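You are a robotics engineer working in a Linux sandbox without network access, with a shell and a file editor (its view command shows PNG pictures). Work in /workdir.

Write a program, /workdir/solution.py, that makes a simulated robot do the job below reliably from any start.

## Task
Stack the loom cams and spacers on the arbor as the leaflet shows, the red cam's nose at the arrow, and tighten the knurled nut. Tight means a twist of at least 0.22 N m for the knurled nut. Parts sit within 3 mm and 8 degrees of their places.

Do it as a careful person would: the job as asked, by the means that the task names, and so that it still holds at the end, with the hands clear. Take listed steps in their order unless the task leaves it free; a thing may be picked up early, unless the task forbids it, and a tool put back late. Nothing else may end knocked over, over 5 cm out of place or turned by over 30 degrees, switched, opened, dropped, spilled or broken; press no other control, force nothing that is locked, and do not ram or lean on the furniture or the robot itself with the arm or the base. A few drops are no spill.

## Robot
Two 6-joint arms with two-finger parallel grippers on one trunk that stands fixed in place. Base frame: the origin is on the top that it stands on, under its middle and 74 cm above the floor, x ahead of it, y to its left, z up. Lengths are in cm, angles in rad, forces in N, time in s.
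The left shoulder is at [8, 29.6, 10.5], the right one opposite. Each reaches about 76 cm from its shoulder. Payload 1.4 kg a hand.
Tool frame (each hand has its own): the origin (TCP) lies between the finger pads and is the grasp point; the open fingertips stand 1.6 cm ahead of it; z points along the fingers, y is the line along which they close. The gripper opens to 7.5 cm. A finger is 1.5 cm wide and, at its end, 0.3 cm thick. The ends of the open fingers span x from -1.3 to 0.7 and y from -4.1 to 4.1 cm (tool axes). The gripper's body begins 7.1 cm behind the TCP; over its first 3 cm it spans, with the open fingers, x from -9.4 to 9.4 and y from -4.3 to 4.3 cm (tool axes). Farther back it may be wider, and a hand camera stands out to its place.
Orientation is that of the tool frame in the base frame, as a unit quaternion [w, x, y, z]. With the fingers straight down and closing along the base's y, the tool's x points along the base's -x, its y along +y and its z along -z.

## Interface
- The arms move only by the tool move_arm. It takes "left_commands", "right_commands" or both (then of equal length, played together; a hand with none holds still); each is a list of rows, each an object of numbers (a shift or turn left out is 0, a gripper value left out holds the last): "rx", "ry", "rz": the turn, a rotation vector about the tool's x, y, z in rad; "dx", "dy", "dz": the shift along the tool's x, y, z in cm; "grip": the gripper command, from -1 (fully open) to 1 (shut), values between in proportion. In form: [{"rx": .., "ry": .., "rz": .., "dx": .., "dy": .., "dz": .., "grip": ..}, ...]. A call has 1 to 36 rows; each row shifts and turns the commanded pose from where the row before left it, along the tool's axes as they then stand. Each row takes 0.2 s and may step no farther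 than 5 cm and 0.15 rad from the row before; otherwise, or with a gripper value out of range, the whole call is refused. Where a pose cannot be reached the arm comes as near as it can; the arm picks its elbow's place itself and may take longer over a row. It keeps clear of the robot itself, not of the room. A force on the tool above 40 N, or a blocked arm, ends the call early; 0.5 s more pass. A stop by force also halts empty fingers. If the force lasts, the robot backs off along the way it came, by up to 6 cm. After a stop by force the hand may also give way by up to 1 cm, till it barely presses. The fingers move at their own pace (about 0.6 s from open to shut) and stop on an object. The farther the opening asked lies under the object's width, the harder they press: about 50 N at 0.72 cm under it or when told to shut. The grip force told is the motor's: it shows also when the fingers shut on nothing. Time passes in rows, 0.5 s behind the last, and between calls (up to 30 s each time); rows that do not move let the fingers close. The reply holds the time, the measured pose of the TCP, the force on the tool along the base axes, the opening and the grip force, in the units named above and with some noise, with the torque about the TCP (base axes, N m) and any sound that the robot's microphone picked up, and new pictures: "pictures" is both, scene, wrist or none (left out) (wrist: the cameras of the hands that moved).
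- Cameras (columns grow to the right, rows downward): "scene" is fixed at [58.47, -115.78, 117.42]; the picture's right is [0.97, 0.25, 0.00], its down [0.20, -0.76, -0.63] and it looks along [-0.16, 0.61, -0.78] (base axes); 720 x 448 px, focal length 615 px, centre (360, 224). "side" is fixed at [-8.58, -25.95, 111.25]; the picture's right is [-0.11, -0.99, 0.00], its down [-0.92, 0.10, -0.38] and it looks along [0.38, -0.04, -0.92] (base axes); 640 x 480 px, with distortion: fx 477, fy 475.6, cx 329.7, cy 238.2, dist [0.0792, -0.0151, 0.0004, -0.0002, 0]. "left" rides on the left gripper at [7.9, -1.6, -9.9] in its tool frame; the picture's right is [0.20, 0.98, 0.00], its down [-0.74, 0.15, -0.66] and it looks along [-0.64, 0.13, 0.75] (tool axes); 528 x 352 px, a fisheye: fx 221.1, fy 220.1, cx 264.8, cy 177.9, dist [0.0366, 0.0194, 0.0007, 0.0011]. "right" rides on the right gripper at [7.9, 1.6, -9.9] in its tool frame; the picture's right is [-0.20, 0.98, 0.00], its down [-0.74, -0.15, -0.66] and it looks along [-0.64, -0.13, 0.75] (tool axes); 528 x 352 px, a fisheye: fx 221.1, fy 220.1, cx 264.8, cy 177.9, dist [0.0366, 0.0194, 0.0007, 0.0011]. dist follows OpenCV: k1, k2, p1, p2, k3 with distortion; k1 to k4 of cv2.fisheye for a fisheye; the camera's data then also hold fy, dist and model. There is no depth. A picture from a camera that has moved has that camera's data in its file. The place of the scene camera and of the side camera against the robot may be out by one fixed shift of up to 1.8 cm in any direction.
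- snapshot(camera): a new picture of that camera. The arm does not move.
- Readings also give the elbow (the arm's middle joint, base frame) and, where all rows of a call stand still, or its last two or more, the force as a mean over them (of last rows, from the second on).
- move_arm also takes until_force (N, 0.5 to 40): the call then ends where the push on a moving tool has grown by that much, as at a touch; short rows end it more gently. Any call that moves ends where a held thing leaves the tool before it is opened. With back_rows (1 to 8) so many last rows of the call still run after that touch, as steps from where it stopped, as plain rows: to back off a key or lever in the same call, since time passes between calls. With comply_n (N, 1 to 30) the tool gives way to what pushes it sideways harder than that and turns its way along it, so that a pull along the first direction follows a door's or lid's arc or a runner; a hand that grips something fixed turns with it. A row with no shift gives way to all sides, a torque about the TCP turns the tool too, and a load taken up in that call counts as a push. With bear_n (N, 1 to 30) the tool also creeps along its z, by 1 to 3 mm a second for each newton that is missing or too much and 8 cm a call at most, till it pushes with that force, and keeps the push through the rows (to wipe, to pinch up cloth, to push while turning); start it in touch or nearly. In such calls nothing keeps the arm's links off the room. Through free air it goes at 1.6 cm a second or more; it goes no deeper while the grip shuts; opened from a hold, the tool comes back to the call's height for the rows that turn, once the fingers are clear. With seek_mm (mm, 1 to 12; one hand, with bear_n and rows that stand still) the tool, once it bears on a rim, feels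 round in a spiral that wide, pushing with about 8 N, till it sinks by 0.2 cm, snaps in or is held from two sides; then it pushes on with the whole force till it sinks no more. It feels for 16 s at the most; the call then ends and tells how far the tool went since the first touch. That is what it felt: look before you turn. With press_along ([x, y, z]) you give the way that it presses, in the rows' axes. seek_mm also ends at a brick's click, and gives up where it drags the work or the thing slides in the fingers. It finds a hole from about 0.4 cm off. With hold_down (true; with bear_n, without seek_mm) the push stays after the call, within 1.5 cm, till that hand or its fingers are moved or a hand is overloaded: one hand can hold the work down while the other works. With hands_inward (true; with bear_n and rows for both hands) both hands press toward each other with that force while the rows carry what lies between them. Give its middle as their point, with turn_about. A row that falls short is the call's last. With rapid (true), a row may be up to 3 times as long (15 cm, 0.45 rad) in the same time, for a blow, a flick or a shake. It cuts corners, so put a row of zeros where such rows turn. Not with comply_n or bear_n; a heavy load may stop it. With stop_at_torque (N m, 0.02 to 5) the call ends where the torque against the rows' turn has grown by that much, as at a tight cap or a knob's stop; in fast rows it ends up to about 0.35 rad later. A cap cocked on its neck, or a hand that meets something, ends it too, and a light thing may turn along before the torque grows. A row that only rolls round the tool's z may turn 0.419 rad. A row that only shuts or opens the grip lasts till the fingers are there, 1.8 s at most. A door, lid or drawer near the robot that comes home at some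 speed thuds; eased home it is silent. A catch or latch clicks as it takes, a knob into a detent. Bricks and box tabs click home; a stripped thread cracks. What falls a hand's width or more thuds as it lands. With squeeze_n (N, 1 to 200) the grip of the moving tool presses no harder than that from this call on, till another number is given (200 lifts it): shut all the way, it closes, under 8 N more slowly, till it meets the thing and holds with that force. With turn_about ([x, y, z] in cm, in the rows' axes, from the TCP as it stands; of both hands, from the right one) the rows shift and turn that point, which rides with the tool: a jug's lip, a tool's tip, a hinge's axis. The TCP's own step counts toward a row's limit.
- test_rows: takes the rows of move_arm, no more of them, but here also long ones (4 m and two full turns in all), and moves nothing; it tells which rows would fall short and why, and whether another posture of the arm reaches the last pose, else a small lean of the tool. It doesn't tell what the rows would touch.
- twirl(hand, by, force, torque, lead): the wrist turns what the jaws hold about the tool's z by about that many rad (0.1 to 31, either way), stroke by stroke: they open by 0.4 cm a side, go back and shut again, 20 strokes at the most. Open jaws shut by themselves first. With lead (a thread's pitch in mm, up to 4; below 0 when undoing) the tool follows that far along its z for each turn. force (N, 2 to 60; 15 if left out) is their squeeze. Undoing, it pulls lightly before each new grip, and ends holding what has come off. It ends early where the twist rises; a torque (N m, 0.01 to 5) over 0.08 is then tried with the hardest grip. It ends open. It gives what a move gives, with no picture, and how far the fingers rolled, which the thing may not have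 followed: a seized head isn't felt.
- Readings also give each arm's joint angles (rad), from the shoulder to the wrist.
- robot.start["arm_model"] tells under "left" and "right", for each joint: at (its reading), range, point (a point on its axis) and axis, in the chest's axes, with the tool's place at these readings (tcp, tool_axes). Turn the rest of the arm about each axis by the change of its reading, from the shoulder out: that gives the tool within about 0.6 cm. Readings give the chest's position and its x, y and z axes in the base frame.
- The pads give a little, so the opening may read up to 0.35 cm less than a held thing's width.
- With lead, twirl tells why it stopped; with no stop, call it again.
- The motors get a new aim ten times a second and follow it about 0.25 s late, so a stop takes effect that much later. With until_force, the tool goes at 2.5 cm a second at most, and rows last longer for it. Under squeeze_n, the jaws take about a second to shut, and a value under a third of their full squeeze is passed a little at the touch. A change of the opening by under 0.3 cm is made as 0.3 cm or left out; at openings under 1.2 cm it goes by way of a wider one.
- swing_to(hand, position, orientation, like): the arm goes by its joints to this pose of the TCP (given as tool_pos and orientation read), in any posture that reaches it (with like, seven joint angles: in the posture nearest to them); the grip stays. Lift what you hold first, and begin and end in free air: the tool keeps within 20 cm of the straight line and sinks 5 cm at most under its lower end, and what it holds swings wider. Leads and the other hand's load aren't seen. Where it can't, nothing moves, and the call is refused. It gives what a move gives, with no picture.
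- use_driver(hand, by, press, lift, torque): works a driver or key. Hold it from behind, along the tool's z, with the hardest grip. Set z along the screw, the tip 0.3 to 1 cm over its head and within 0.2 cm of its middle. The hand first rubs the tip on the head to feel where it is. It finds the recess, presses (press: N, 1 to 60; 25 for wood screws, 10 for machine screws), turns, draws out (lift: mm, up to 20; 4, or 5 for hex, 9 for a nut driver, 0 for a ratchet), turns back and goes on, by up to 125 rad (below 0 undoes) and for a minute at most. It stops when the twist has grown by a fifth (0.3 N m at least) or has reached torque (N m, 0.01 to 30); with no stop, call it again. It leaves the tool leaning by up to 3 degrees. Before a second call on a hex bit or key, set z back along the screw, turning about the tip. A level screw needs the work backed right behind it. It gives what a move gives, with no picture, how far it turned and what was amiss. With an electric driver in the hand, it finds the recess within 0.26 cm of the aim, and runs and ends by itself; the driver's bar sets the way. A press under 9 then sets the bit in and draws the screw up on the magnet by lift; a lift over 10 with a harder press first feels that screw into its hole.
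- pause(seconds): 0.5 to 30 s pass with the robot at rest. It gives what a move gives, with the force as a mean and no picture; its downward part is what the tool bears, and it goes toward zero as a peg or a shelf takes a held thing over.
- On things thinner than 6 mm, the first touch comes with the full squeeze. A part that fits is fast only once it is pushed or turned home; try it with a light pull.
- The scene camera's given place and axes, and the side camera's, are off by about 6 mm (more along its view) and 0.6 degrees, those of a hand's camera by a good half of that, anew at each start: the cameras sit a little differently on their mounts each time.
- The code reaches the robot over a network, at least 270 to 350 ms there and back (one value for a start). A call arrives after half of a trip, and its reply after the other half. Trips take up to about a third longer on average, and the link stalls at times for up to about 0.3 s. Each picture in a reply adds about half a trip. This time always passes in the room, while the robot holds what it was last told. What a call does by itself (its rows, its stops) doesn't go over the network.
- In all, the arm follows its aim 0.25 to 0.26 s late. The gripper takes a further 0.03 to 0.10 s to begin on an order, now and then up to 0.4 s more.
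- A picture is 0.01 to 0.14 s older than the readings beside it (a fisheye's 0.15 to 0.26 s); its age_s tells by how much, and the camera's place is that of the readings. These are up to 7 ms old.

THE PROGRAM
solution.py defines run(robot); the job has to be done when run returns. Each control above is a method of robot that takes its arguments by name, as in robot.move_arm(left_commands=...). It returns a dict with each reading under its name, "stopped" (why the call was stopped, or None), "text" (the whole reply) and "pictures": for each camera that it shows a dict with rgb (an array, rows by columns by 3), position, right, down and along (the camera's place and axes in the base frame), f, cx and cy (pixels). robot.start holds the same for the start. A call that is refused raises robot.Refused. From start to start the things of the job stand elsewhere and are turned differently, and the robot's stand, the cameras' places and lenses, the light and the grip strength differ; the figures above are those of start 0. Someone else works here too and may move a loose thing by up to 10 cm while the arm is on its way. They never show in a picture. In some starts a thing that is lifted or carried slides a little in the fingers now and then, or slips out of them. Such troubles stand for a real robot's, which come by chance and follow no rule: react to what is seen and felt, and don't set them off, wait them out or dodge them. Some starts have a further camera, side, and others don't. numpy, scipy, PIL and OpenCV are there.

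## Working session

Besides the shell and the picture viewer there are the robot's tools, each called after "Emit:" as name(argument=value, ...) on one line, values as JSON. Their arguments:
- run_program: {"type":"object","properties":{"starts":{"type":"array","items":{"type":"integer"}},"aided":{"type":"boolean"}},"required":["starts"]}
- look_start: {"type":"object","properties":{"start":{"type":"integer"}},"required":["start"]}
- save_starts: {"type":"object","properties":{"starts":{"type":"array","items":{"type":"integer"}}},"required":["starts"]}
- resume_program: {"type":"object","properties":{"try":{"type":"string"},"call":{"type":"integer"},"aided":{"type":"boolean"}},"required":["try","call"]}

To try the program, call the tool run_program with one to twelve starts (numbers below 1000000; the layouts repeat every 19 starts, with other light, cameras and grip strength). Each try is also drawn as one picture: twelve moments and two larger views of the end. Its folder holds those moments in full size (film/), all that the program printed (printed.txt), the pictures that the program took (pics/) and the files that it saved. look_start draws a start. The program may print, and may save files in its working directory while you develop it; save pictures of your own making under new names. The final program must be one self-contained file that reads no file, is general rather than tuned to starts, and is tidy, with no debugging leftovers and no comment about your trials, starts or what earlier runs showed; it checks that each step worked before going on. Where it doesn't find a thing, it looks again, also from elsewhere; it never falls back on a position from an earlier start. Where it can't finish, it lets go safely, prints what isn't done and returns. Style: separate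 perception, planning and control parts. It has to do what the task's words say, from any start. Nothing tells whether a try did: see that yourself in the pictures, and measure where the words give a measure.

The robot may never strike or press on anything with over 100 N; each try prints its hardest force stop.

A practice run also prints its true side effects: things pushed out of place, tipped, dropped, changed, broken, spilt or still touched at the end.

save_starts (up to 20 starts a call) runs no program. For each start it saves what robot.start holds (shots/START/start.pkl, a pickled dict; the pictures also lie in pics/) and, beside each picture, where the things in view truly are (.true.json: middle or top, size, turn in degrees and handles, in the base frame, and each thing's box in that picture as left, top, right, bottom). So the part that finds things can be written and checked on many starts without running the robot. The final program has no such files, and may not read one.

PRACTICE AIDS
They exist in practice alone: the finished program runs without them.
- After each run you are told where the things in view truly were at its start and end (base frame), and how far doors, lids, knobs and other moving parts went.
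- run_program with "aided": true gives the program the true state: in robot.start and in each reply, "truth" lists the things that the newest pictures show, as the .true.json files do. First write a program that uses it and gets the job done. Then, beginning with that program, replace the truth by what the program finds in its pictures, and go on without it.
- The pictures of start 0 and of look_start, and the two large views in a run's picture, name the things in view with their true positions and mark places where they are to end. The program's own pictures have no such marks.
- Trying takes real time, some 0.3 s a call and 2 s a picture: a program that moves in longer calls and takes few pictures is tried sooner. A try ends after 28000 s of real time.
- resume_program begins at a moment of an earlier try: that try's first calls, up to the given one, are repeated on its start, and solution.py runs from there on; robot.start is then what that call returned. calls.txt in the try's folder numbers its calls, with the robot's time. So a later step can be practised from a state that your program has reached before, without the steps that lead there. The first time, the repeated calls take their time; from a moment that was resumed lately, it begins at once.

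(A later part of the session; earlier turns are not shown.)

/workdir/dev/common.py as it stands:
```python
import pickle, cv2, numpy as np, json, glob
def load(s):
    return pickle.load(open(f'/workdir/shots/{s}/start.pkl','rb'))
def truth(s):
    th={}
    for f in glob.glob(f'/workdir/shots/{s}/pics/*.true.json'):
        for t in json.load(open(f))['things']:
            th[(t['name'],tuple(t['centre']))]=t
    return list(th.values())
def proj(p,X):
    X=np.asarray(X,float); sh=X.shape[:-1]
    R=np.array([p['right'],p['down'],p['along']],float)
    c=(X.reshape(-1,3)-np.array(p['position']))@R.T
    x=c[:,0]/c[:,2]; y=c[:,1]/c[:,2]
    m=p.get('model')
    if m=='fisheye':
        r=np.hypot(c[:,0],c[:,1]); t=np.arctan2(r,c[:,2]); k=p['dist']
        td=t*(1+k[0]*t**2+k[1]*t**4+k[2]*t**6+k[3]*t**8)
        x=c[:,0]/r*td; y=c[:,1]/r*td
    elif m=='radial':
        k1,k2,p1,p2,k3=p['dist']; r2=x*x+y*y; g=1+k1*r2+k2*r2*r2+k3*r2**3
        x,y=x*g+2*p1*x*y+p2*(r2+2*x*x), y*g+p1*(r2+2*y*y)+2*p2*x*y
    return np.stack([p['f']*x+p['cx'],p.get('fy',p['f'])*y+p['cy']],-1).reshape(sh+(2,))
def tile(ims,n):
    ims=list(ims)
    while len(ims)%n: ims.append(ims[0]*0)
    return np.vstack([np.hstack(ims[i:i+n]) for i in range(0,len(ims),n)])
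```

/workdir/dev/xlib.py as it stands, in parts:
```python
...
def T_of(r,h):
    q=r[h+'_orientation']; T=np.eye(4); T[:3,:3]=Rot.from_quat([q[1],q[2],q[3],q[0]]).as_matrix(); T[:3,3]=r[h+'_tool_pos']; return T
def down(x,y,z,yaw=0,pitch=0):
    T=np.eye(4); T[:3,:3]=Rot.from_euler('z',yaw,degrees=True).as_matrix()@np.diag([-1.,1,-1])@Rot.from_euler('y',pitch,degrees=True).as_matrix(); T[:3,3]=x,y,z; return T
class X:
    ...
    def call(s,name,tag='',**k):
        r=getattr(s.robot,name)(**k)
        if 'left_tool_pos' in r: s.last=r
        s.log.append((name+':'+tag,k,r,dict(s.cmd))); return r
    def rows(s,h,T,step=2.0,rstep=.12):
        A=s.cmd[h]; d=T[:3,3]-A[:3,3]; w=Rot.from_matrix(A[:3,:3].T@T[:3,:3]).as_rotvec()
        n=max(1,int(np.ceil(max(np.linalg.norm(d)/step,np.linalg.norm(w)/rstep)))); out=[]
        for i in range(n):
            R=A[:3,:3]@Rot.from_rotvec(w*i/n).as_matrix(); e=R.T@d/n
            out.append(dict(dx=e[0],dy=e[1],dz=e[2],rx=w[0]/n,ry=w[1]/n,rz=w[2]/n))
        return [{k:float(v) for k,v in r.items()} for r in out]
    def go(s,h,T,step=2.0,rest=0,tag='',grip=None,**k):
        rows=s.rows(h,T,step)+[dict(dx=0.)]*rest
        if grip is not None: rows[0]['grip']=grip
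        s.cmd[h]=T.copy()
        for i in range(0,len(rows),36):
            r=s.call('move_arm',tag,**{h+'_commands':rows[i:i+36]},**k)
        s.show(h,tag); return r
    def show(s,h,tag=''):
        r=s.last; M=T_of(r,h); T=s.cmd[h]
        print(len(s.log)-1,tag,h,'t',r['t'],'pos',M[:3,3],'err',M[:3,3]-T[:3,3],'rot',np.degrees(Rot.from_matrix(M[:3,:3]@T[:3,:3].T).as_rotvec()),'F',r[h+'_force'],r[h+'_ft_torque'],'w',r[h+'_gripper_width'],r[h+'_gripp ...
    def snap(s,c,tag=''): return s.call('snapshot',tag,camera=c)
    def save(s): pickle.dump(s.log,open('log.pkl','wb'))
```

View /workdir/v/a.png

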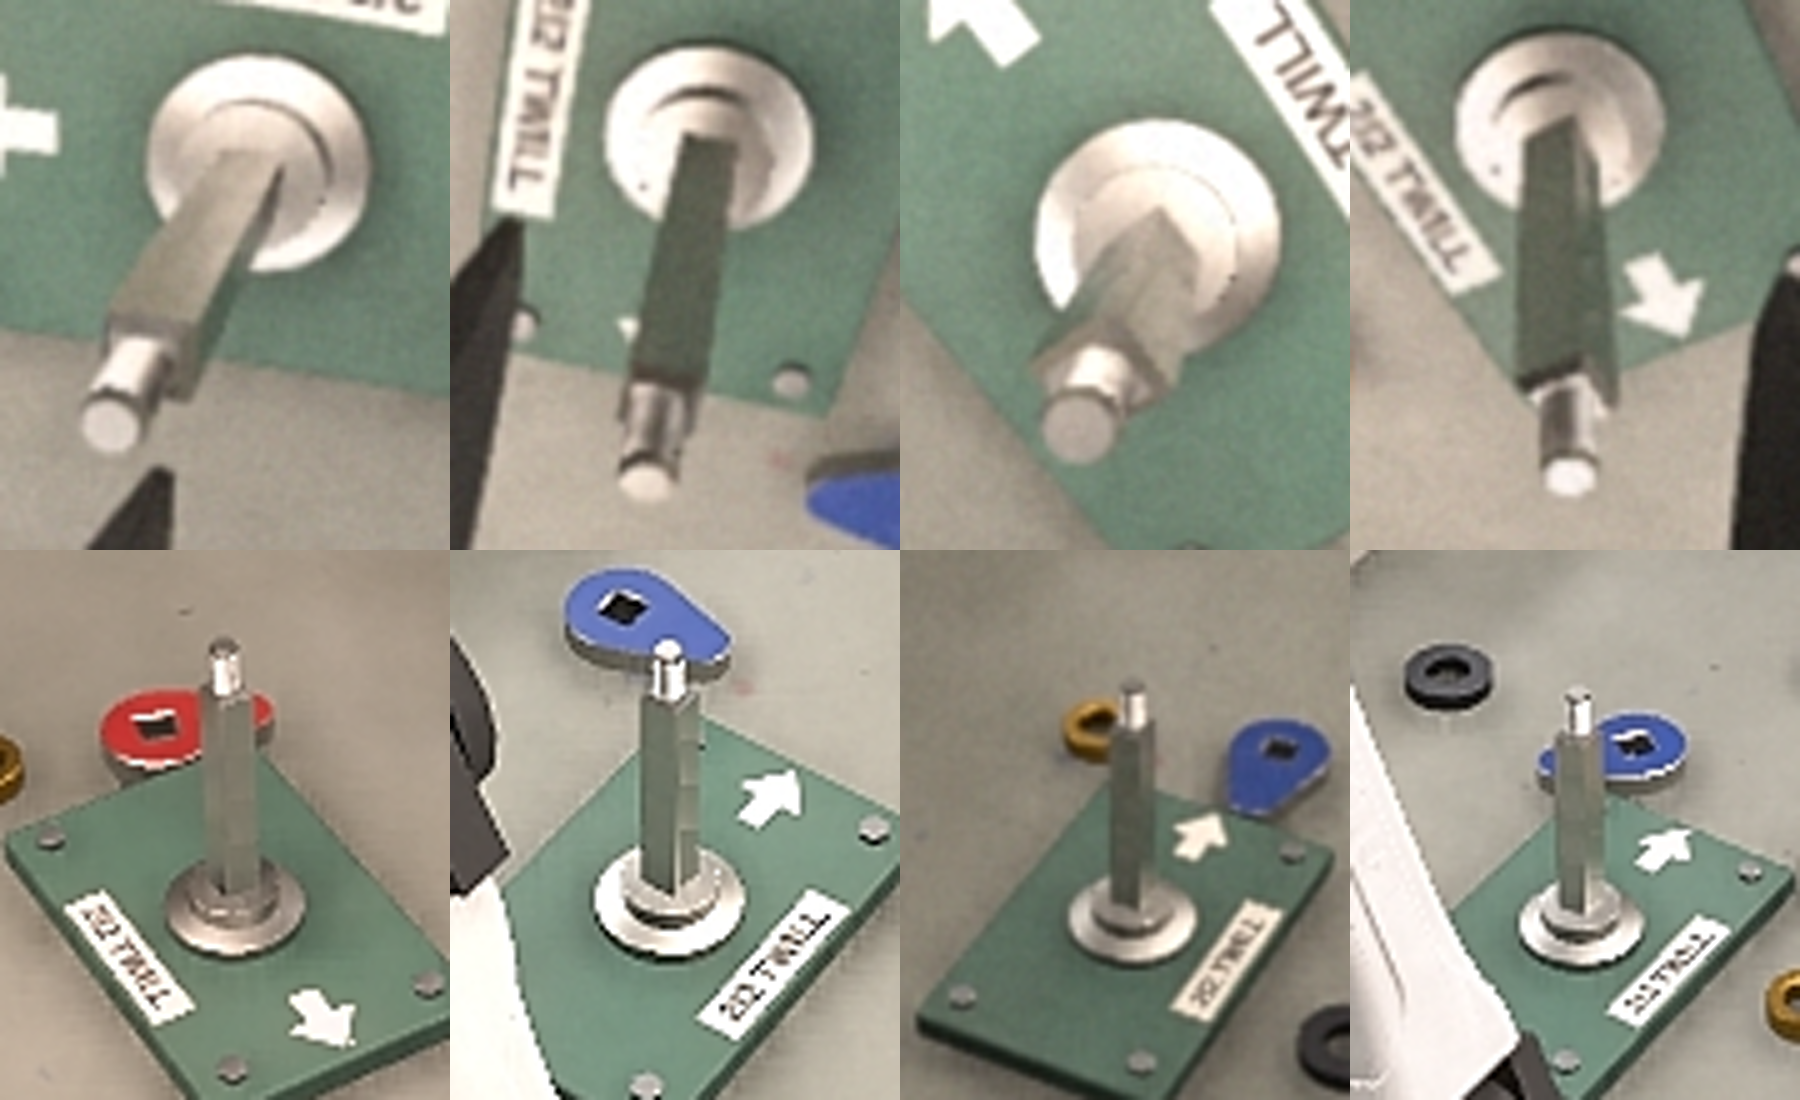

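```bash
cd /workdir; cat >> dev/xlib.py <<'EOF'
def rotm(w):
    return cv2.Rodrigues(np.asarray(w,float))[0]
def rotv(R):
    return Rot.from_matrix(R).as_rotvec()
class Kin:
    J=[0,1,3,4,5,6]
    def __init__(s,start,h):
        m=start['arm_model'][h]; c=np.array(start['chest position'])
        s.q0=np.array(m['at'])[s.J]; s.lim=np.array(m['range'])[s.J]; s.p=np.array(m['point'])[s.J]+c
        s.a=np.array(m['axis'])[s.J]; s.a/=np.linalg.norm(s.a,axis=1)[:,None]
        s.T0=np.eye(4); s.T0[:3,:3]=Rot.from_matrix(np.array(m['tool_axes']).T).as_matrix(); s.T0[:3,3]=np.array(m['tcp'])+c
    def fk(s,q,jac=False):
        R=np.eye(3); t=np.zeros(3); A=[];P=[]
        for i in range(6):
            a=R@s.a[i]; p=R@s.p[i]+t; A.append(a);P.append(p)
            Q=rotm(a*(q[i]-s.q0[i])); R=Q@R; t=Q@(t-p)+p
        T=np.eye(4); T[:3,:3]=R@s.T0[:3,:3]; T[:3,3]=R@s.T0[:3,3]+t
        if not jac: return T
        A=np.array(A); return T,np.vstack([np.cross(A,T[:3,3]-np.array(P)).T,A.T])
    def ik(s,T,q=None):
        if q is None:
            w=T[:3,3]-4.5*T[:3,0]-17*T[:3,2]-s.p[0]; az=np.arctan2(w[1],w[0]); yaw=np.arctan2(-T[1,0],-T[0,0])
            q=np.array([az*s.a[0,2],.3,1.5,1.3,1.57,-((yaw-az+np.pi)%(2*np.pi)-np.pi)*-np.sign(s.a[5,2])])
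        q=np.array(q,float)
        for it in range(40):
            M,J=s.fk(q,True); e=np.r_[T[:3,3]-M[:3,3],rotv(T[:3,:3]@M[:3,:3].T)]
            if np.abs(e).max()<1e-6: return q
            d=np.linalg.lstsq(J,e,rcond=None)[0]; q+=d*min(1,.4/np.abs(d).max())
        return None
    def ok(s,q,m=.03): return q is not None and np.all(q>s.lim[:,0]+m) and np.all(q<s.lim[:,1]-m)
def _init(s,robot,_o=X.__init__):
    _o(s,robot)
    try: s.kin={h:Kin(robot.start,h) for h in('left','right')}
    except KeyError: pass
X.__init__=_init
def q_of(r,h): return np.array(r[h+'_joint angles'])[Kin.J]
def jgo(s,h,T,rest=2,tag='',step=3.,grip=None,**k):
    K=s.kin[h]; qa=K.ik(s.cmd[h],q_of(s.last,h)); qb=K.ik(T)
    if not K.ok(qb): print('unreachable',tag,T[:3,3],qb); return None
    n=max(1,int(np.ceil(max(np.linalg.norm(T[:3,3]-s.cmd[h][:3,3])/step,np.abs(qb-qa).max()/.08)))); rows=[]
    for i in range(1,n+1):
        B=K.fk(qa+(qb-qa)*i/n); rows+=s.rows(h,B,4.9,.149); s.cmd[h]=B
    rows+=[dict(dx=0.)]*rest
    if grip is not None: rows[0]['grip']=grip
    for i in range(0,len(rows),36): r=s.call('move_arm',tag,**{h+'_commands':rows[i:i+36]},**k)
    if 'out of reach' in r['text']: print('SHORT',[l for l in r['text'].split('\n') if 'reach' in l])
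    s.show(h,tag); return r
X.jgo=jgo
EOF
python3 -c "
import sys; sys.path.insert(0,'dev')
from common import *
from xlib import *
L=pickle.load(open('runs/003_start5/log.pkl','rb'))
st=L[0][2]
np.set_printoptions(precision=4)
for h in ('left','right'):
  K=Kin(st,h); print(K.a,K.p,K.T0)
  for i in ((1,5,8,10,11) if h=='left' else (18,19,20,21)):
    r=L[i][2]; M=T_of(r,h); F=K.fk(q_of(r,h)); print(h,i,F[:3,3]-M[:3,3],np.degrees(rotv(F[:3,:3]@M[:3,:3].T)),K.ik(M)-q_of(r,h),K.ik(L[i][3][h])-q_of(r,h))
"

```

```text
[[ 0.      0.     -1.    ]
 [ 0.011   0.9999  0.    ]
 [ 0.011   0.9999  0.    ]
 [ 0.011   0.9999  0.    ]
 [ 0.9999 -0.011  -0.0093]
 [ 0.0094  0.0154  0.9998]] [[ 6.02 29.99  6.41]
 [ 8.02 29.97 10.5 ]
 [19.22 29.84 34.41]
 [44.42 29.56 35.3 ]
 [48.31 29.52 27.87]
 [44.32 29.51 24.37]] [[-0.9999 -0.0078 -0.0094 39.8   ]
 [-0.0076  0.9999 -0.0154 29.28  ]
 [ 0.0096 -0.0153 -0.9998 11.32  ]
 [ 0.      0.      0.      1.    ]]
left 1 [0.0271 0.0037 0.0104] [-0.0142 -0.0163 -0.0049] [ 0.0003 -0.0008  0.0015 -0.0003  0.0002  0.0004] [ 0.0097 -0.026   0.0221  0.0085  0.0158  0.0198]
left 5 [ 0.0258 -0.0213  0.0229] [ 0.0272 -0.0721  0.0551] [-0.0007 -0.0001  0.0013  0.     -0.0007 -0.0017] [ 0.0077 -0.025   0.0201  0.0045  0.0158  0.0128]
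left 8 [ 0.0095 -0.0163  0.0323] [-0.0235 -0.1109 -0.0035] [-0.0007  0.0007  0.0008  0.0003 -0.0009 -0.0006] [ 0.0501  0.059  -0.0821  0.0297  0.0108 -0.0039]
left 10 [ 0.0133 -0.0281  0.0383] [-0.0743 -0.0972  0.01  ] [-0.0005  0.0007  0.0008  0.0007  0.     -0.0006] [ 0.0509  0.0183 -0.0427  0.009   0.0108 -0.0017]
left 11 [ 0.0404 -0.0181 -0.0429] [ 0.0023  0.07   -0.0101] [ 0.0012 -0.002   0.0008  0.0004  0.0009  0.0013] [ 0.0613  0.0037 -0.03    0.0049  0.0107 -0.0419]
[[ 0.      0.      1.    ]
 [-0.0084  1.      0.    ]
 [-0.0084  1.      0.    ]
 [-0.0084  1.      0.    ]
 [-0.9998 -0.0084  0.0182]
 [-0.0183  0.0162 -0.9997]] [[  6.02 -30.01   6.41]
 [  8.02 -29.99  10.5 ]
 [ 19.54 -29.89  34.26]
 [ 44.7  -29.68  36.07]
 [ 48.51 -29.66  28.6 ]
 [ 44.5  -29.63  25.14]] [[ -0.9998   0.0107  -0.0183  39.86  ]
 [  0.0104   0.9998   0.0162 -29.37  ]
 [  0.0185   0.016   -0.9997  12.12  ]
 [  0.       0.       0.       1.    ]]
right 18 [0.0737 0.0103 0.0364] [-0.0315 -0.1331  0.1075] [-0.0003 -0.0011  0.0036 -0.0006 -0.0014  0.0016] [-0.0005  0.0161 -0.0129 -0.0149  0.0117  0.0083]
right 19 [ 0.0684 -0.0521 -0.0415] [-0.1672 -0.0607 -0.0667] [ 0.0009 -0.0021  0.0017 -0.0004 -0.003  -0.0004] [ 0.0035 -0.0386  0.0229 -0.0179  0.0117  0.0113]
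right 20 [ 0.0131 -0.007  -0.0367] [-0.0655 -0.0068 -0.0932] [-0.     -0.0008 -0.0006  0.0012 -0.0011 -0.0016] [-0.0067 -0.0231  0.0158  0.0087  0.0087 -0.0199]
right 21 [-0.0194 -0.0425 -0.0022] [-0.0143 -0.025   0.0002] [ 0.0001  0.0018 -0.0018  0.     -0.0005  0.0001] [ 0.0073 -0.018   0.0138 -0.0144  0.0157  0.0155]
```

```bash
cd /workdir; cat > dev/x2.py <<'EOF'
def run(robot):
    x=X(robot); W=dict(pictures='wrist')
    try:
        x.jgo('left',down(30,28,15,0),**W)
        for P in [(27,10,16.3,-45),(27,7,16.3,-45),(28,6,16.3,-10),(27,8,16.3,30),(27,6,16.3,-90),(27,6,16.3,-135),(27,8,16.3,-45),(27,20,16,-45),(27,17,10,-60),(26,15,11,-90),(26,17,5,-90),(26,22,13,-50)]:
            x.jgo('left',down(*P),tag='arbor',**W)
        for P in [(34,22.5,9,-20),(34,22.5,5,-20),(34,22.5,3.2,-75),(34,22.5,3.2,15),(32.1,36,7,0),(32.1,36,3.2,0),(36,38,4,60),(23.4,29,6,0),(23.4,29,3.2,40),(23.4,29,3.2,-60),(25,29,12,0)]:
            x.jgo('left',down(*P),tag='part',**W)
        for P in [(38,-18,12,20),(44.1,-12.8,6,10),(44.1,-12.8,4,10),(37,-9,6,40),(37,-9,4,40),(32,-25,8,20),(32,-25,3.2,0),(32,-25,3.2,-70),(32,-25,3.2,90),(20,-18,8,40),(16,-15,4,40),(25,-20,12,40),(24,-3,16,60),(26,-20,14,40)]:
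            x.jgo('right',down(*P),tag='part',**W)
        # friction
        T=down(27,20,14,-30); x.jgo('left',T,tag='fr')
        for ax in range(3):
            for d in [.2,.2,.2,.2,.2,.2,-.2,-.2,-.2,-.2,-.2,-.2]:
                T[ax,3]+=d; x.go('left',T,tag='fr%d'%ax)
        # the hands look at each other
        x.jgo('left',down(28,20,14,-20))
        for P in [(28,-2,16,60),(28,-8,16,90)]:
            x.jgo('right',down(*P),tag='grip',**W)
        for yaw in (-90,-45,0,45,90):
            x.jgo('left',down(28,20,12,yaw),tag='yaw'); x.snap('right'); x.snap('side'); x.snap('scene')
        x.jgo('left',down(28,20,12,0),grip=1,rest=5,**W)
        x.jgo('left',down(28,20,12,0),grip=0,rest=5,**W)
    finally: x.save()
EOF
cat dev/xlib.py dev/x2.py > solution.py
```

```text
(no output)
```

Emit:
run_program(starts=[5])

```text
start 5: the program ran to its end; ended at 184 s after 94 calls; force stops 0; side effects: none; picture: runs/004_start5/film.png
truly, at the start (base frame, cm): loom cam middle [33.7, 23.5, 0.6], turned 105.0 degrees; cam spacer middle [39.7, 33.2, 0.6], turned -38.0 degrees; loom cam middle [30.8, -25.1, 0.6], turned 179.0 degrees; cam spacer middle [32.1, 36.0, 0.6], turned 80.0 degrees; loom cam middle [22.5, 28.2, 0.6], turned -140.0 degrees; cam spacer middle [15.4, -0.2, 0.6], turned 157.0 degrees; loom cam middle [36.0, -7.7, 0.6], turned -177.0 degrees; thrust collar middle [13.0, -16.2, 0.5], turned 150.0 degrees; knurled nut middle [44.1, -12.8, 0.9], turned -59.0 degrees; cam leaflet middle [60.3, 2.9, 13.3], turned -91.0 degrees
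truly, at the end (base frame, cm): loom cam middle [33.7, 23.5, 0.6], turned 105.0 degrees; cam spacer middle [39.7, 33.2, 0.6], turned -38.0 degrees; loom cam middle [30.8, -25.1, 0.6], turned 179.0 degrees; cam spacer middle [32.1, 36.0, 0.6], turned 80.0 degrees; loom cam middle [22.5, 28.2, 0.6], turned -140.0 degrees; cam spacer middle [15.4, -0.2, 0.6], turned 157.0 degrees; loom cam middle [36.0, -7.7, 0.6], turned -177.0 degrees; thrust collar middle [13.0, -16.2, 0.5], turned 150.0 degrees; knurled nut middle [44.1, -12.8, 0.9], turned -59.0 degrees; cam leaflet middle [60.3, 2.9, 13.3], turned -91.0 degrees
] 
68 fr2 left t 144.6 pos [31.47 27.04 15.1 ] err [4.47 7.04 0.7 ] rot [-0.45 -0.74 54.71] F [-0.3, 1.5, 1.9] [0.03, 0.03, 0.0] w 7.5 0.0 q [0.037, 0.079, 0.0, 1.639, 1.41, 1.569, 0.469] 
69 fr2 left t 145.7 pos [31.47 27.04 14.9 ] err [4.47 7.04 0.7 ] rot [-0.41 -0.63 54.71] F [0.4, 1.1, 1.7] [0.0, 0.05, -0.04] w 7.5 0.1 q [0.037, 0.079, 0.0, 1.648, 1.403, 1.569, 0.469] 
70 fr2 left t 146.7 pos [31.44 27.04 14.65] err [4.44 7.04 0.65] rot [-0.27 -0.54 54.71] F [-0.1, 1.1, 0.6] [0.02, 0.04, -0.04] w 7.5 0.3 q [0.037, 0.079, 0.0, 1.658, 1.396, 1.569, 0.469] 
71  left t 148.4 pos [31.87 27.54 14.59] err [3.87 7.54 0.59] rot [-0.32 -0.43 53.83] F [-0.6, -0.2, 1.3] [-0.03, 0.05, -0.05] w 7.5 0.1 q [0.0, 0.08, 0.0, 1.658, 1.393, 1.571, 0.59] 
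unreachable grip [28. -2. 16.] [ 0.92  0.55  0.98  1.61  1.57 -0.13]
72 grip right t 151.1 pos [27.74 -7.95 15.88] err [-0.26  0.05 -0.12] rot [ 0.81 -0.   -0.97] F [-3.3, -2.9, -2.6] [0.05, 0.01, -0.03] w 7.5 0.1 q [0.876, 0.274, 0.0, 1.375, 1.482, 1.562, -0.677] 
73 yaw left t 155.3 pos [32.14 27.73 12.82] err [4.14 7.73 0.82] rot [-0.68 -0.68 56.75] F [0.0, 0.7, 2.0] [-0.03, 0.05, 0.06] w 7.5 0.0 q [0.155, 0.098, 0.0, 1.709, 1.319, 1.571, -0.424] 
77 yaw left t 160.0 pos [31.79 27.5  12.27] err [3.79 7.5  0.27] rot [-0.11  0.05 53.72] F [-2.5, 0.5, 0.1] [-0.01, 0.02, -0.07] w 7.5 0.0 q [0.059, 0.113, 0.0, 1.714, 1.314, 1.569, 0.211] 
81 yaw left t 164.8 pos [32.16 27.45 11.84] err [ 4.16  7.45 -0.16] rot [ 0.48  1.19 53.74] F [3.8, -0.5, 1.8] [0.03, 0.02, -0.04] w 7.5 0.0 q [-0.035, 0.077, 0.0, 1.773, 1.311, 1.569, 0.902] 
85 yaw left t 169.5 pos [32.35 27.48 11.94] err [ 4.35  7.48 -0.06] rot [ 0.32  0.78 53.76] F [3.0, -0.7, 1.7] [0.01, 0.0, -0.05] w 7.5 0.1 q [-0.072, -0.044, 0.0, 1.89, 1.307, 1.571, 1.651] 
SHORT ['left hand out of reach, approached as far as the arm can: row 6 (row 6: joint 6 at its end (1 is at the shoulder); short by 0.1 cm and 0.07 rad)']
89 yaw left t 173.2 pos [32.54 27.69 12.04] err [4.54 7.69 0.04] rot [-0.    0.16 30.1 ] F [1.7, 0.7, 1.2] [0.0, -0.03, -0.06] w 7.5 0.1 q [-0.063, -0.103, 0.0, 1.941, 1.307, 1.569, 2.033] 
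93  left t 180.6 pos [31.82 27.91 12.02] err [3.82 7.91 0.02] rot [ 0.    0.46 32.63] F [-2.8, 0.2, -1.3] [0.0, -0.01, 0.08] w 0.0 39.3 q [-0.012, 0.094, 0.0, 1.747, 1.307, 1.569, 0.559] 
94  left t 183.2 pos [31.97 27.8  12.1 ] err [3.97 7.8  0.1 ] rot [-0.12  0.23 32.27] F [-2.5, 0.1, -0.6] [-0.01, -0.01, 0.01] w 3.8 0.1 q [-0.005, 0.098, 0.0, 1.74, 1.307, 1.569, 0.559]
```

```bash
cd /workdir; cut -c1-230 runs/004_start5/printed.txt | head -42
```

```text
1  left t 2.3 pos [30.5  27.97 14.88] err [ 0.5  -0.03 -0.12] rot [-0.8   0.23 -0.34] F [4.2, 1.1, 1.3] [-0.02, -0.01, -0.07] w 7.5 0.1 q [0.063, 0.073, 0.0, 1.656, 1.415, 1.557, 0.058] 
2 arbor left t 5.6 pos [26.73 10.04 16.4 ] err [-0.27  0.04  0.1 ] rot [-0.64  0.26  1.31] F [-3.9, 1.8, -3.3] [-0.07, -0.01, 0.03] w 7.5 0.0 q [0.761, 0.236, 0.0, 1.405, 1.494, 1.56, -0.002] 
unreachable arbor [27.   7.  16.3] [0.83 0.34 1.28 1.53 1.57 0.04]
unreachable arbor [28.   6.  16.3] [0.75 0.37 1.24 1.54 1.57 0.58]
3 arbor left t 10.2 pos [26.78  7.58 15.98] err [-0.22 -0.42 -0.32] rot [ 0.26  1.26 -1.4 ] F [2.5, -2.7, 2.3] [-0.03, 0.04, -0.08] w 7.5 0.0 q [0.684, 0.209, 0.0, 1.459, 1.494, 1.56, 1.182] 
unreachable arbor [27.   6.  16.3] [ 0.93  0.33  1.29  1.52  1.57 -0.64]
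4 arbor left t 18.3 pos [26.85  6.4  16.2 ] err [-0.15  0.4  -0.1 ] rot [0.05 0.77 1.41] F [-2.3, 2.6, -2.6] [-0.01, 0.02, 0.05] w 7.5 0.1 q [0.979, 0.208, 0.0, 1.445, 1.496, 1.56, -1.353] 
unreachable arbor [27.   8.  16.3] [0.81 0.31 1.32 1.52 1.57 0.02]
5 arbor left t 22.6 pos [27.06 19.61 15.98] err [ 0.06 -0.39 -0.02] rot [ 0.18  1.04 -1.52] F [2.7, -1.9, 1.3] [0.0, 0.07, -0.04] w 7.5 0.1 q [0.511, 0.04, 0.0, 1.649, 1.47, 1.566, -0.3] 
6 arbor left t 24.6 pos [26.98 16.91 10.57] err [-0.02 -0.09  0.57] rot [-0.95 -0.51  1.43] F [1.1, 0.0, 1.5] [-0.01, 0.0, 0.04] w 7.5 0.0 q [0.623, 0.045, 0.0, 1.852, 1.227, 1.564, -0.398] 
7 arbor left t 27.1 pos [26.17 14.75 10.72] err [ 0.17 -0.25 -0.28] rot [-0.24  0.41  1.62] F [1.6, -0.8, -0.7] [-0.09, -0.01, 0.03] w 7.5 0.1 q [0.764, 0.044, 0.0, 1.852, 1.248, 1.562, -0.777] 
8 arbor left t 29.3 pos [25.75 16.74  4.83] err [-0.25 -0.26 -0.17] rot [0.49 1.13 0.65] F [1.0, -2.7, 0.5] [0.01, 0.05, 0.06] w 7.5 0.0 q [0.724, 0.042, 0.0, 2.093, 1.026, 1.564, -0.836] 
9 arbor left t 32.0 pos [25.81 21.83 12.31] err [-0.19 -0.17 -0.69] rot [ 0.37  1.34 -1.18] F [-0.5, -0.7, -1.6] [-0.03, -0.01, -0.05] w 7.5 0.1 q [0.471, -0.049, 0.0, 1.885, 1.328, 1.566, -0.422] 
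10 part left t 34.4 pos [33.24 22.49  9.16] err [-0.76 -0.01  0.16] rot [ 0.03  0.81 -1.43] F [-2.9, 0.8, -1.3] [0.02, 0.03, -0.06] w 7.5 0.0 q [0.281, 0.225, 0.0, 1.709, 1.22, 1.567, -0.093] 
11 part left t 36.3 pos [34.09 22.21  5.71] err [ 0.09 -0.29  0.71] rot [-0.44 -0.5  -0.87] F [0.3, 0.0, 0.7] [-0.04, 0.05, -0.05] w 7.5 0.1 q [0.281, 0.264, 0.0, 1.798, 1.072, 1.567, -0.084] 
12 part left t 39.9 pos [33.92 22.53  2.9 ] err [-0.08  0.03 -0.3 ] rot [0.38 1.44 1.58] F [4.5, -1.0, 0.8] [0.02, 0.01, 0.04] w 7.5 0.1 q [0.379, 0.251, 0.0, 1.934, 0.983, 1.567, -0.902] 
13 part left t 45.0 pos [33.49 22.46  3.35] err [-0.51 -0.04  0.15] rot [-0.26  0.2  -1.22] F [-3.2, 0.4, -0.2] [0.03, -0.02, -0.08] w 7.5 0.1 q [0.199, 0.258, 0.0, 1.902, 0.981, 1.567, 0.442] 
14 part left t 48.2 pos [31.8  35.68  6.13] err [-0.3  -0.32 -0.87] rot [-0.23  1.6   0.69] F [0.8, -0.4, -2.7] [0.0, -0.02, 0.05] w 7.5 0.0 q [-0.188, 0.19, 0.0, 1.876, 1.103, 1.573, -0.175] 
15 part left t 50.1 pos [32.29 35.82  3.94] err [ 0.19 -0.18  0.74] rot [ 0.23 -0.92  0.57] F [0.1, -1.1, 0.8] [0.01, 0.04, 0.02] w 7.5 0.0 q [-0.188, 0.192, 0.0, 1.957, 0.976, 1.573, -0.178] 
16 part left t 53.9 pos [35.71 37.77  4.18] err [-0.29 -0.23  0.18] rot [ 0.4  -0.69 -1.43] F [-4.6, -2.8, -0.7] [-0.03, -0.05, -0.05] w 7.5 0.0 q [-0.344, 0.293, 0.0, 1.82, 1.014, 1.573, 0.677] 
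17 part left t 57.2 pos [23.9  28.97  6.09] err [ 0.5  -0.03  0.09] rot [-0.11 -0.34  1.6 ] F [2.7, 0.7, 1.2] [-0.05, 0.0, 0.03] w 7.5 0.0 q [0.04, -0.159, 0.0, 2.227, 1.068, 1.571, 0.07] 
18 part left t 60.2 pos [23.36 28.84  3.37] err [-0.04 -0.16  0.17] rot [-0.13  0.69 -1.21] F [2.2, -1.1, 0.3] [0.03, 0.02, -0.05] w 7.5 0.1 q [-0.077, -0.166, 0.0, 2.349, 0.97, 1.569, 0.6] 
SHORT ["left hand out of reach, approached as far as the arm can: row 9 (row 9: the arm would meet the robot's body; short by 0.1 cm and 0.087 rad)"]
19 part left t 63.1 pos [22.15 29.14  3.31] err [-1.25  0.14  0.11] rot [ 0.31  0.78 57.13] F [1.9, -0.3, 0.4] [-0.01, 0.03, 0.03] w 7.5 0.0 q [0.051, -0.175, 0.0, 2.36, 0.97, 1.569, 0.002] 
20 part left t 67.0 pos [22.81 30.21 11.47] err [-2.19  1.21 -0.53] rot [ 0.48  1.43 53.74] F [0.2, -0.5, -2.6] [-0.01, -0.04, -0.01] w 7.5 0.0 q [-0.192, -0.262, 0.0, 2.096, 1.333, 1.571, 0.749] 
21 part right t 69.4 pos [ 37.66 -17.78  12.11] err [-0.34  0.22  0.11] rot [ 0.45  0.78 -0.42] F [1.4, 1.0, 0.8] [0.03, 0.08, -0.03] w 7.5 0.2 q [0.36, 0.449, 0.0, 1.292, 1.414, 1.559, 0.017] 
22 part right t 71.9 pos [ 43.66 -13.02   6.59] err [-0.44 -0.22  0.59] rot [0.56 0.16 0.55] F [-5.9, -2.4, -1.0] [0.05, 0.02, 0.03] w 7.5 0.1 q [0.396, 0.77, 0.0, 0.995, 1.377, 1.559, 0.213] 
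23 part right t 73.5 pos [ 44.2  -12.79   5.23] err [0.1  0.01 1.23] rot [ 1.12 -0.94  0.44] F [0.4, -1.0, 1.4] [0.0, 0.01, 0.06] w 7.5 0.0 q [0.396, 0.771, 0.0, 1.042, 1.306, 1.56, 0.215] 
24 part right t 75.8 pos [36.8  -9.    5.27] err [-0.2   0.   -0.73] rot [-0.41  1.8  -0.85] F [3.8, 2.4, 0.4] [0.03, 0.09, -0.05] w 7.5 0.2 q [0.602, 0.62, 0.0, 1.304, 1.25, 1.559, -0.08] 
25 part right t 77.4 pos [36.87 -8.93  3.63] err [-0.13  0.07 -0.37] rot [ 0.04  1.23 -0.85] F [4.0, 1.9, 0.6] [-0.02, 0.05, -0.02] w 7.5 0.0 q [0.604, 0.62, 0.0, 1.367, 1.173, 1.559, -0.08] 
26 part right t 80.1 pos [ 32.1  -24.76   7.89] err [ 0.1   0.24 -0.11] rot [ 0.09  0.83 -0.55] F [3.1, 0.6, 1.2] [0.01, 0.0, -0.05] w 7.5 0.0 q [0.215, 0.173, 0.0, 1.824, 1.159, 1.566, -0.124] 
27 part right t 82.3 pos [ 32.23 -24.82   3.76] err [0.23 0.18 0.56] rot [ 0.46 -0.8   1.15] F [0.9, 0.0, 0.7] [-0.03, 0.04, 0.05] w 7.5 0.0 q [0.168, 0.19, 0.0, 1.967, 0.969, 1.567, 0.148] 
28 part right t 86.6 pos [ 31.87 -24.79   3.  ] err [-0.13  0.21 -0.2 ] rot [0.24 0.95 1.35] F [3.2, -0.1, 0.2] [0.02, 0.07, 0.04] w 7.5 0.1 q [0.038, 0.099, 0.0, 2.11, 0.949, 1.567, 1.237] 
29 part right t 94.3 pos [ 31.72 -25.22   2.97] err [-0.28 -0.22 -0.23] rot [-0.    0.97 -1.46] F [0.5, 0.0, -0.2] [0.01, 0.02, -0.08] w 7.5 0.0 q [0.339, 0.096, 0.0, 2.112, 0.949, 1.564, -1.206] 
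30 part right t 98.9 pos [ 20.5  -17.49   7.89] err [ 0.5   0.51 -0.11] rot [ 0.91 -0.16  0.39] F [2.3, 1.6, 0.0] [0.08, -0.03, 0.04] w 7.5 0.1 q [0.703, -0.133, 0.0, 2.133, 1.131, 1.56, -0.002] 
31 part right t 101.0 pos [ 16.05 -14.8    4.46] err [0.05 0.2  0.46] rot [0.75 0.27 0.39] F [0.3, 0.2, 1.0] [0.0, 0.07, 0.06] w 7.5 0.1 q [0.923, -0.136, 0.0, 2.276, 0.993, 1.56, 0.218] 
32 part right t 103.7 pos [ 24.69 -19.84  11.72] err [-0.31  0.16 -0.28] rot [ 0.44 -0.21 -0.59] F [-3.4, -1.7, -2.6] [0.02, -0.05, 0.0] w 7.5 0.0 q [0.527, -0.068, 0.0, 1.922, 1.279, 1.566, -0.161] 
unreachable part [24. -3. 16.] [ 0.99  0.39  1.21  1.54  1.57 -0.06]
33 part right t 105.5 pos [ 25.74 -19.81  13.75] err [-0.26  0.19 -0.25] rot [ 0.44 -0.21 -0.59] F [-3.1, -0.6, -2.2] [0.03, -0.05, -0.04] w 7.5 0.2 q [0.508, -0.033, 0.0, 1.808, 1.358, 1.566, -0.18] 
34 fr left t 108.2 pos [31.36 26.94 14.  ] err [4.36 6.94 0.  ] rot [-0.18 -0.2  56.49] F [-2.6, 0.9, -1.6] [0.0, -0.02, 0.04] w 7.5 0.0 q [0.037, 0.075, 0.0, 1.688, 1.372, 1.569, 0.497] 
35 fr0 left t 109.2 pos [31.44 26.99 14.03] err [4.24 6.99 0.03] rot [-0.32 -0.28 56.13] F [-2.8, -0.8, -2.1] [-0.01, -0.04, 0.05] w 7.5 0.0 q [0.035, 0.079, 0.0, 1.682, 1.374, 1.569, 0.49] 
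36 fr0 left t 110.3 pos [31.55 27.09 14.07] err [4.15 7.09 0.07] rot [-0.32 -0.28 56.01] F [-2.7, 0.6, -1.4] [0.0, -0.04, 0.07] w 7.5 0.2 q [0.031, 0.082, 0.0, 1.676, 1.375, 1.569, 0.485] 
```

```bash
cd /workdir; python3 -c "
import sys; sys.path.insert(0,'dev')
from common import *
L=pickle.load(open('runs/004_start5/log.pkl','rb'))
ims=[]
for i in (8,12,13,15,23,25,31,93):
    p=list(L[i][2]['pictures'].values())[0]
    ims.append(cv2.resize(p['rgb'][20:260,110:400,::-1],None,fx=1.7,fy=1.7,interpolation=cv2.INTER_CUBIC))
cv2.imwrite('v/a.png',tile(ims,4))
ims=[]
for i in (73,77,81,85,89):
    c=np.array(L[i][2]['left_tool_pos'])+[0,0,8]
    p=L[i+2][2]['pictures']['side']; x,y=proj(p,c).astype(int)
    im=cv2.copyMakeBorder(p['rgb'][:,:,::-1],100,100,100,100,0)
    ims.append(cv2.resize(im[y+10:y+190,x+10:x+190],None,fx=2.1,fy=2.1,interpolation=cv2.INTER_CUBIC))
for i in (73,77,81,85,89):
    c=np.array(L[i][2]['left_tool_pos'])+[0,0,8]
    p=L[i+1][2]['pictures']['right']; x,y=proj(p,c).astype(int)
    im=cv2.copyMakeBorder(p['rgb'][:,:,::-1],100,100,100,100,0)
    ims.append(cv2.resize(im[y+10:y+190,x+10:x+190],None,fx=2.1,fy=2.1,interpolation=cv2.INTER_CUBIC))
cv2.imwrite('v/b.png',tile(ims,5))
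"
```

```text
(no output)
```

View /workdir/v/a.png

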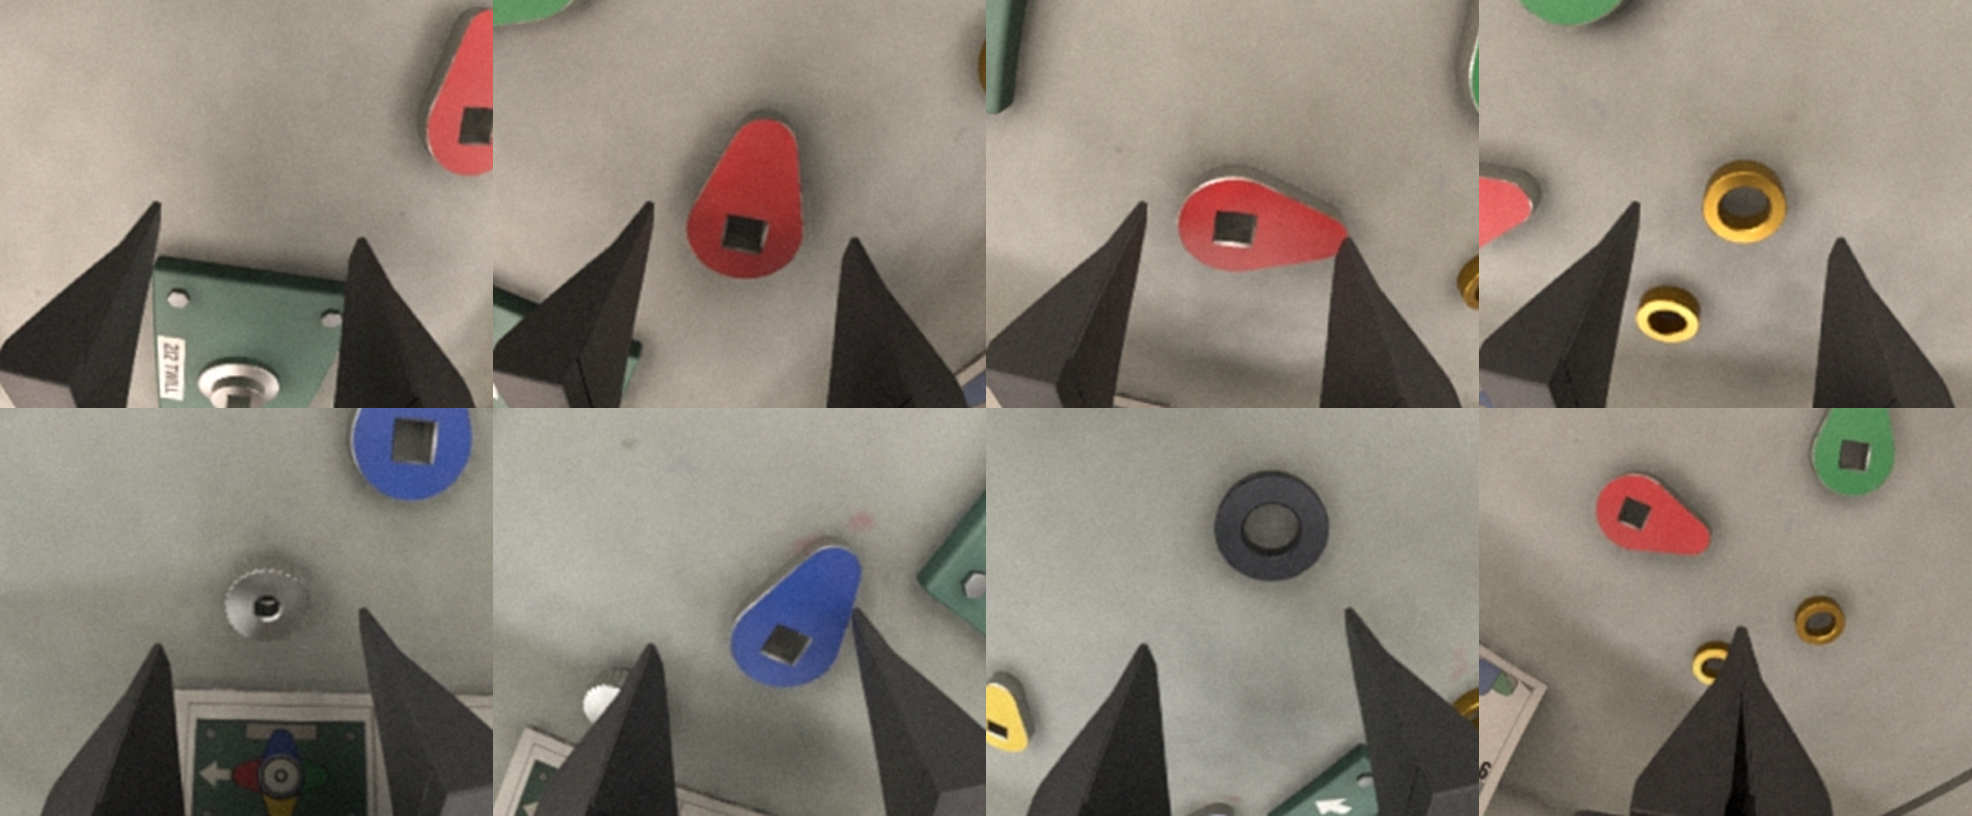

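View /workdir/v/b.png

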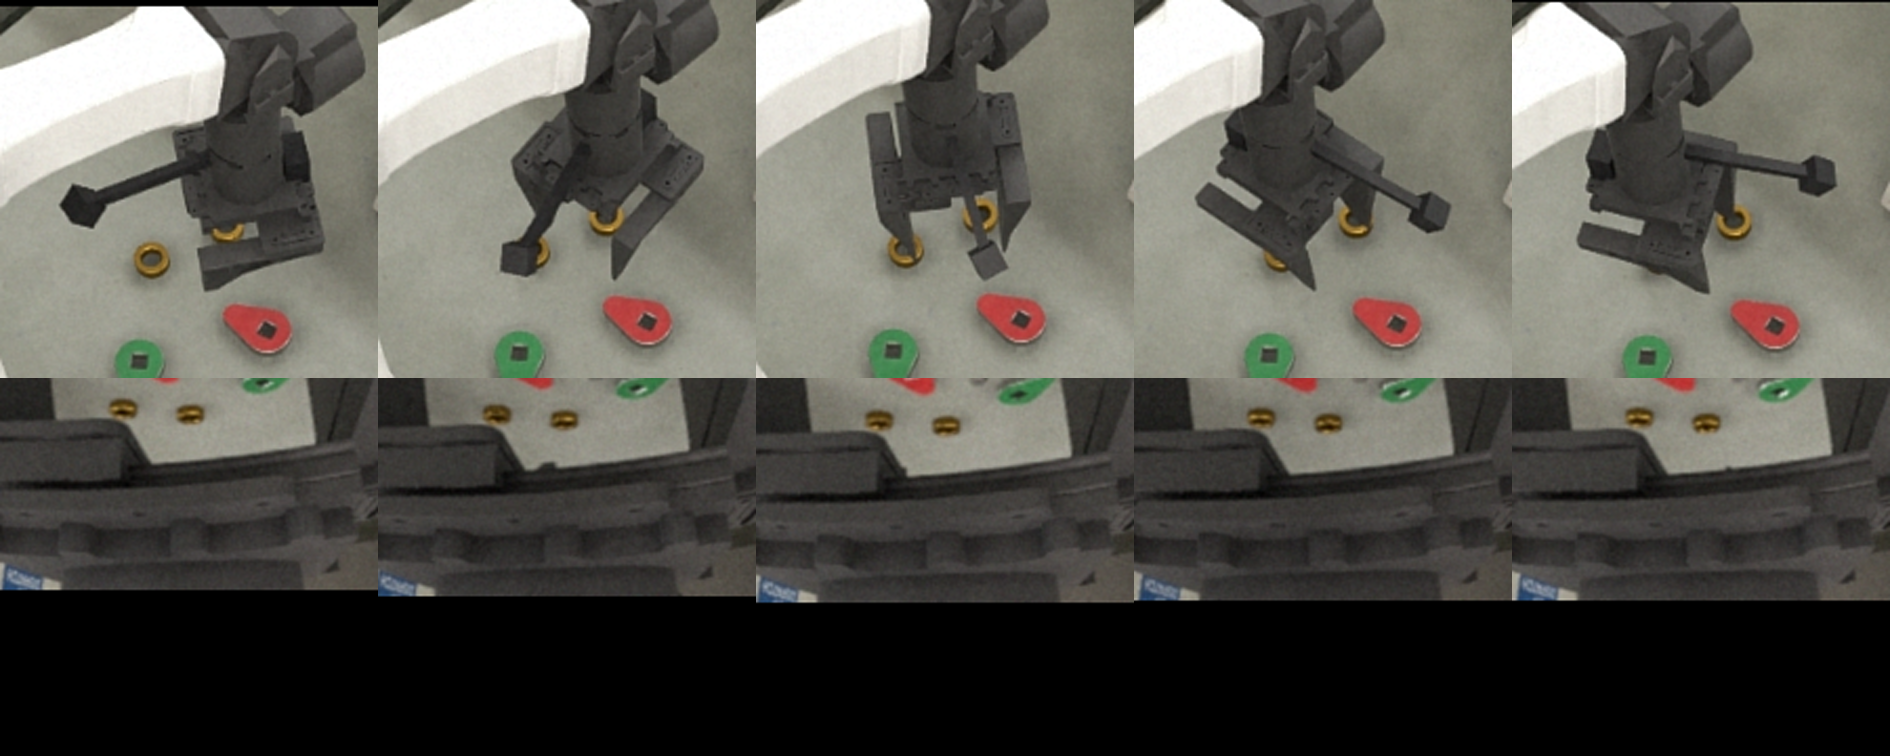

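```bash
cd /workdir; cat > dev/cal1.py <<'EOF'
import sys; sys.path.insert(0,'/workdir/dev')
from common import *
from xlib import *
from scipy.optimize import least_squares
L=pickle.load(open('/workdir/runs/004_start5/log.pkl','rb'))
def moved(p,x):
    q=dict(p); R=rotm(x[:3])
    for k in('right','down','along'): q[k]=R@p[k]
    q['position']=p['position']+x[3:]; return q
def blobs(p):
    im=p['rgb'].astype(np.float32); g=np.median(im[40:180,150:380].reshape(-1,3),0); im=im/g
    s=im.sum(2)+.2; r,gg,b=[im[...,i]/s for i in range(3)]
    out={}
    for k,m in dict(red=r-np.maximum(gg,b)>.15,green=gg-np.maximum(r,b)>.1,blue=b-np.maximum(r,gg)>.12,yel=np.minimum(r,gg)-b>.12).items():
        n,l,st,c=cv2.connectedComponentsWithStats(m.astype(np.uint8)); out[k]=[c[i] for i in range(1,n) if st[i,4]>40]
    return out
T=[('red',33.7,23.5,1.2),('green',22.5,28.2,1.2),('blue',36,-7.7,1.2),('yel',30.8,-25.1,1.2),('yel',39.7,33.2,.6),('yel',32.1,36,.6),('yel',15.4,-.2,.6)]
if __name__=='__main__':
  ims=[]
  for i in (2,3,5,7):
    p=L[i][2]['pictures']['left']; B=blobs(p); M=[]
    for k,*X in T:
        u=proj(p,X)
        if not B[k]: continue
        d=np.linalg.norm(np.array(B[k])-u,axis=1)
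        if d.min()<25: M.append((X,B[k][d.argmin()]))
    f=lambda x:np.r_[np.concatenate([proj(moved(p,x),X)-u for X,u in M]),x[3:]*2]
    r=least_squares(f,np.zeros(6),loss='soft_l1'); print(i,len(M),np.degrees(r.x[:3]),r.x[3:],f(r.x))
    q=moved(p,r.x); U,V=np.meshgrid(np.arange(16,40,.04),np.arange(17,-7,-.04))
    uv=proj(q,np.stack([U,V,U*0+1.2],-1)).astype(np.float32); im=cv2.remap(p['rgb'][:,:,::-1],uv[...,0],uv[...,1],cv2.INTER_CUBIC)
    im[::25,::25]=(0,0,255); ims.append(im)
  cv2.imwrite('/workdir/v/a.png',tile(ims,2))
EOF
python3 dev/cal1.py
```

```text
2 6 [ 0.83 -0.89 -2.12] [0.14 0.35 0.14] [ 2.01 -0.07 -2.8  -2.55  7.56  4.86 -0.18  0.15 -0.38  0.3  -0.27 -0.26  0.29  0.7   0.27]
3 4 [ 1.38 -0.6  -2.64] [-0.52  0.2  -0.11] [ 9.45  2.04 -0.52 -0.75 -0.   -0.29 -0.56 -0.09 -1.03  0.4  -0.22]
5 5 [ 0.87 -1.19 -2.74] [-0.23  0.32  0.26] [ 1.86 -0.39 -0.32 -0.73  0.1   0.68 -0.68  0.39 -0.12  0.1  -0.47  0.63  0.52]
7 3 [ 0.91 -2.54 -3.42] [ 0.05  0.45 -0.04] [-0.12 -0.04  4.18 -0.19 -2.    0.17  0.1   0.9  -0.09]
```

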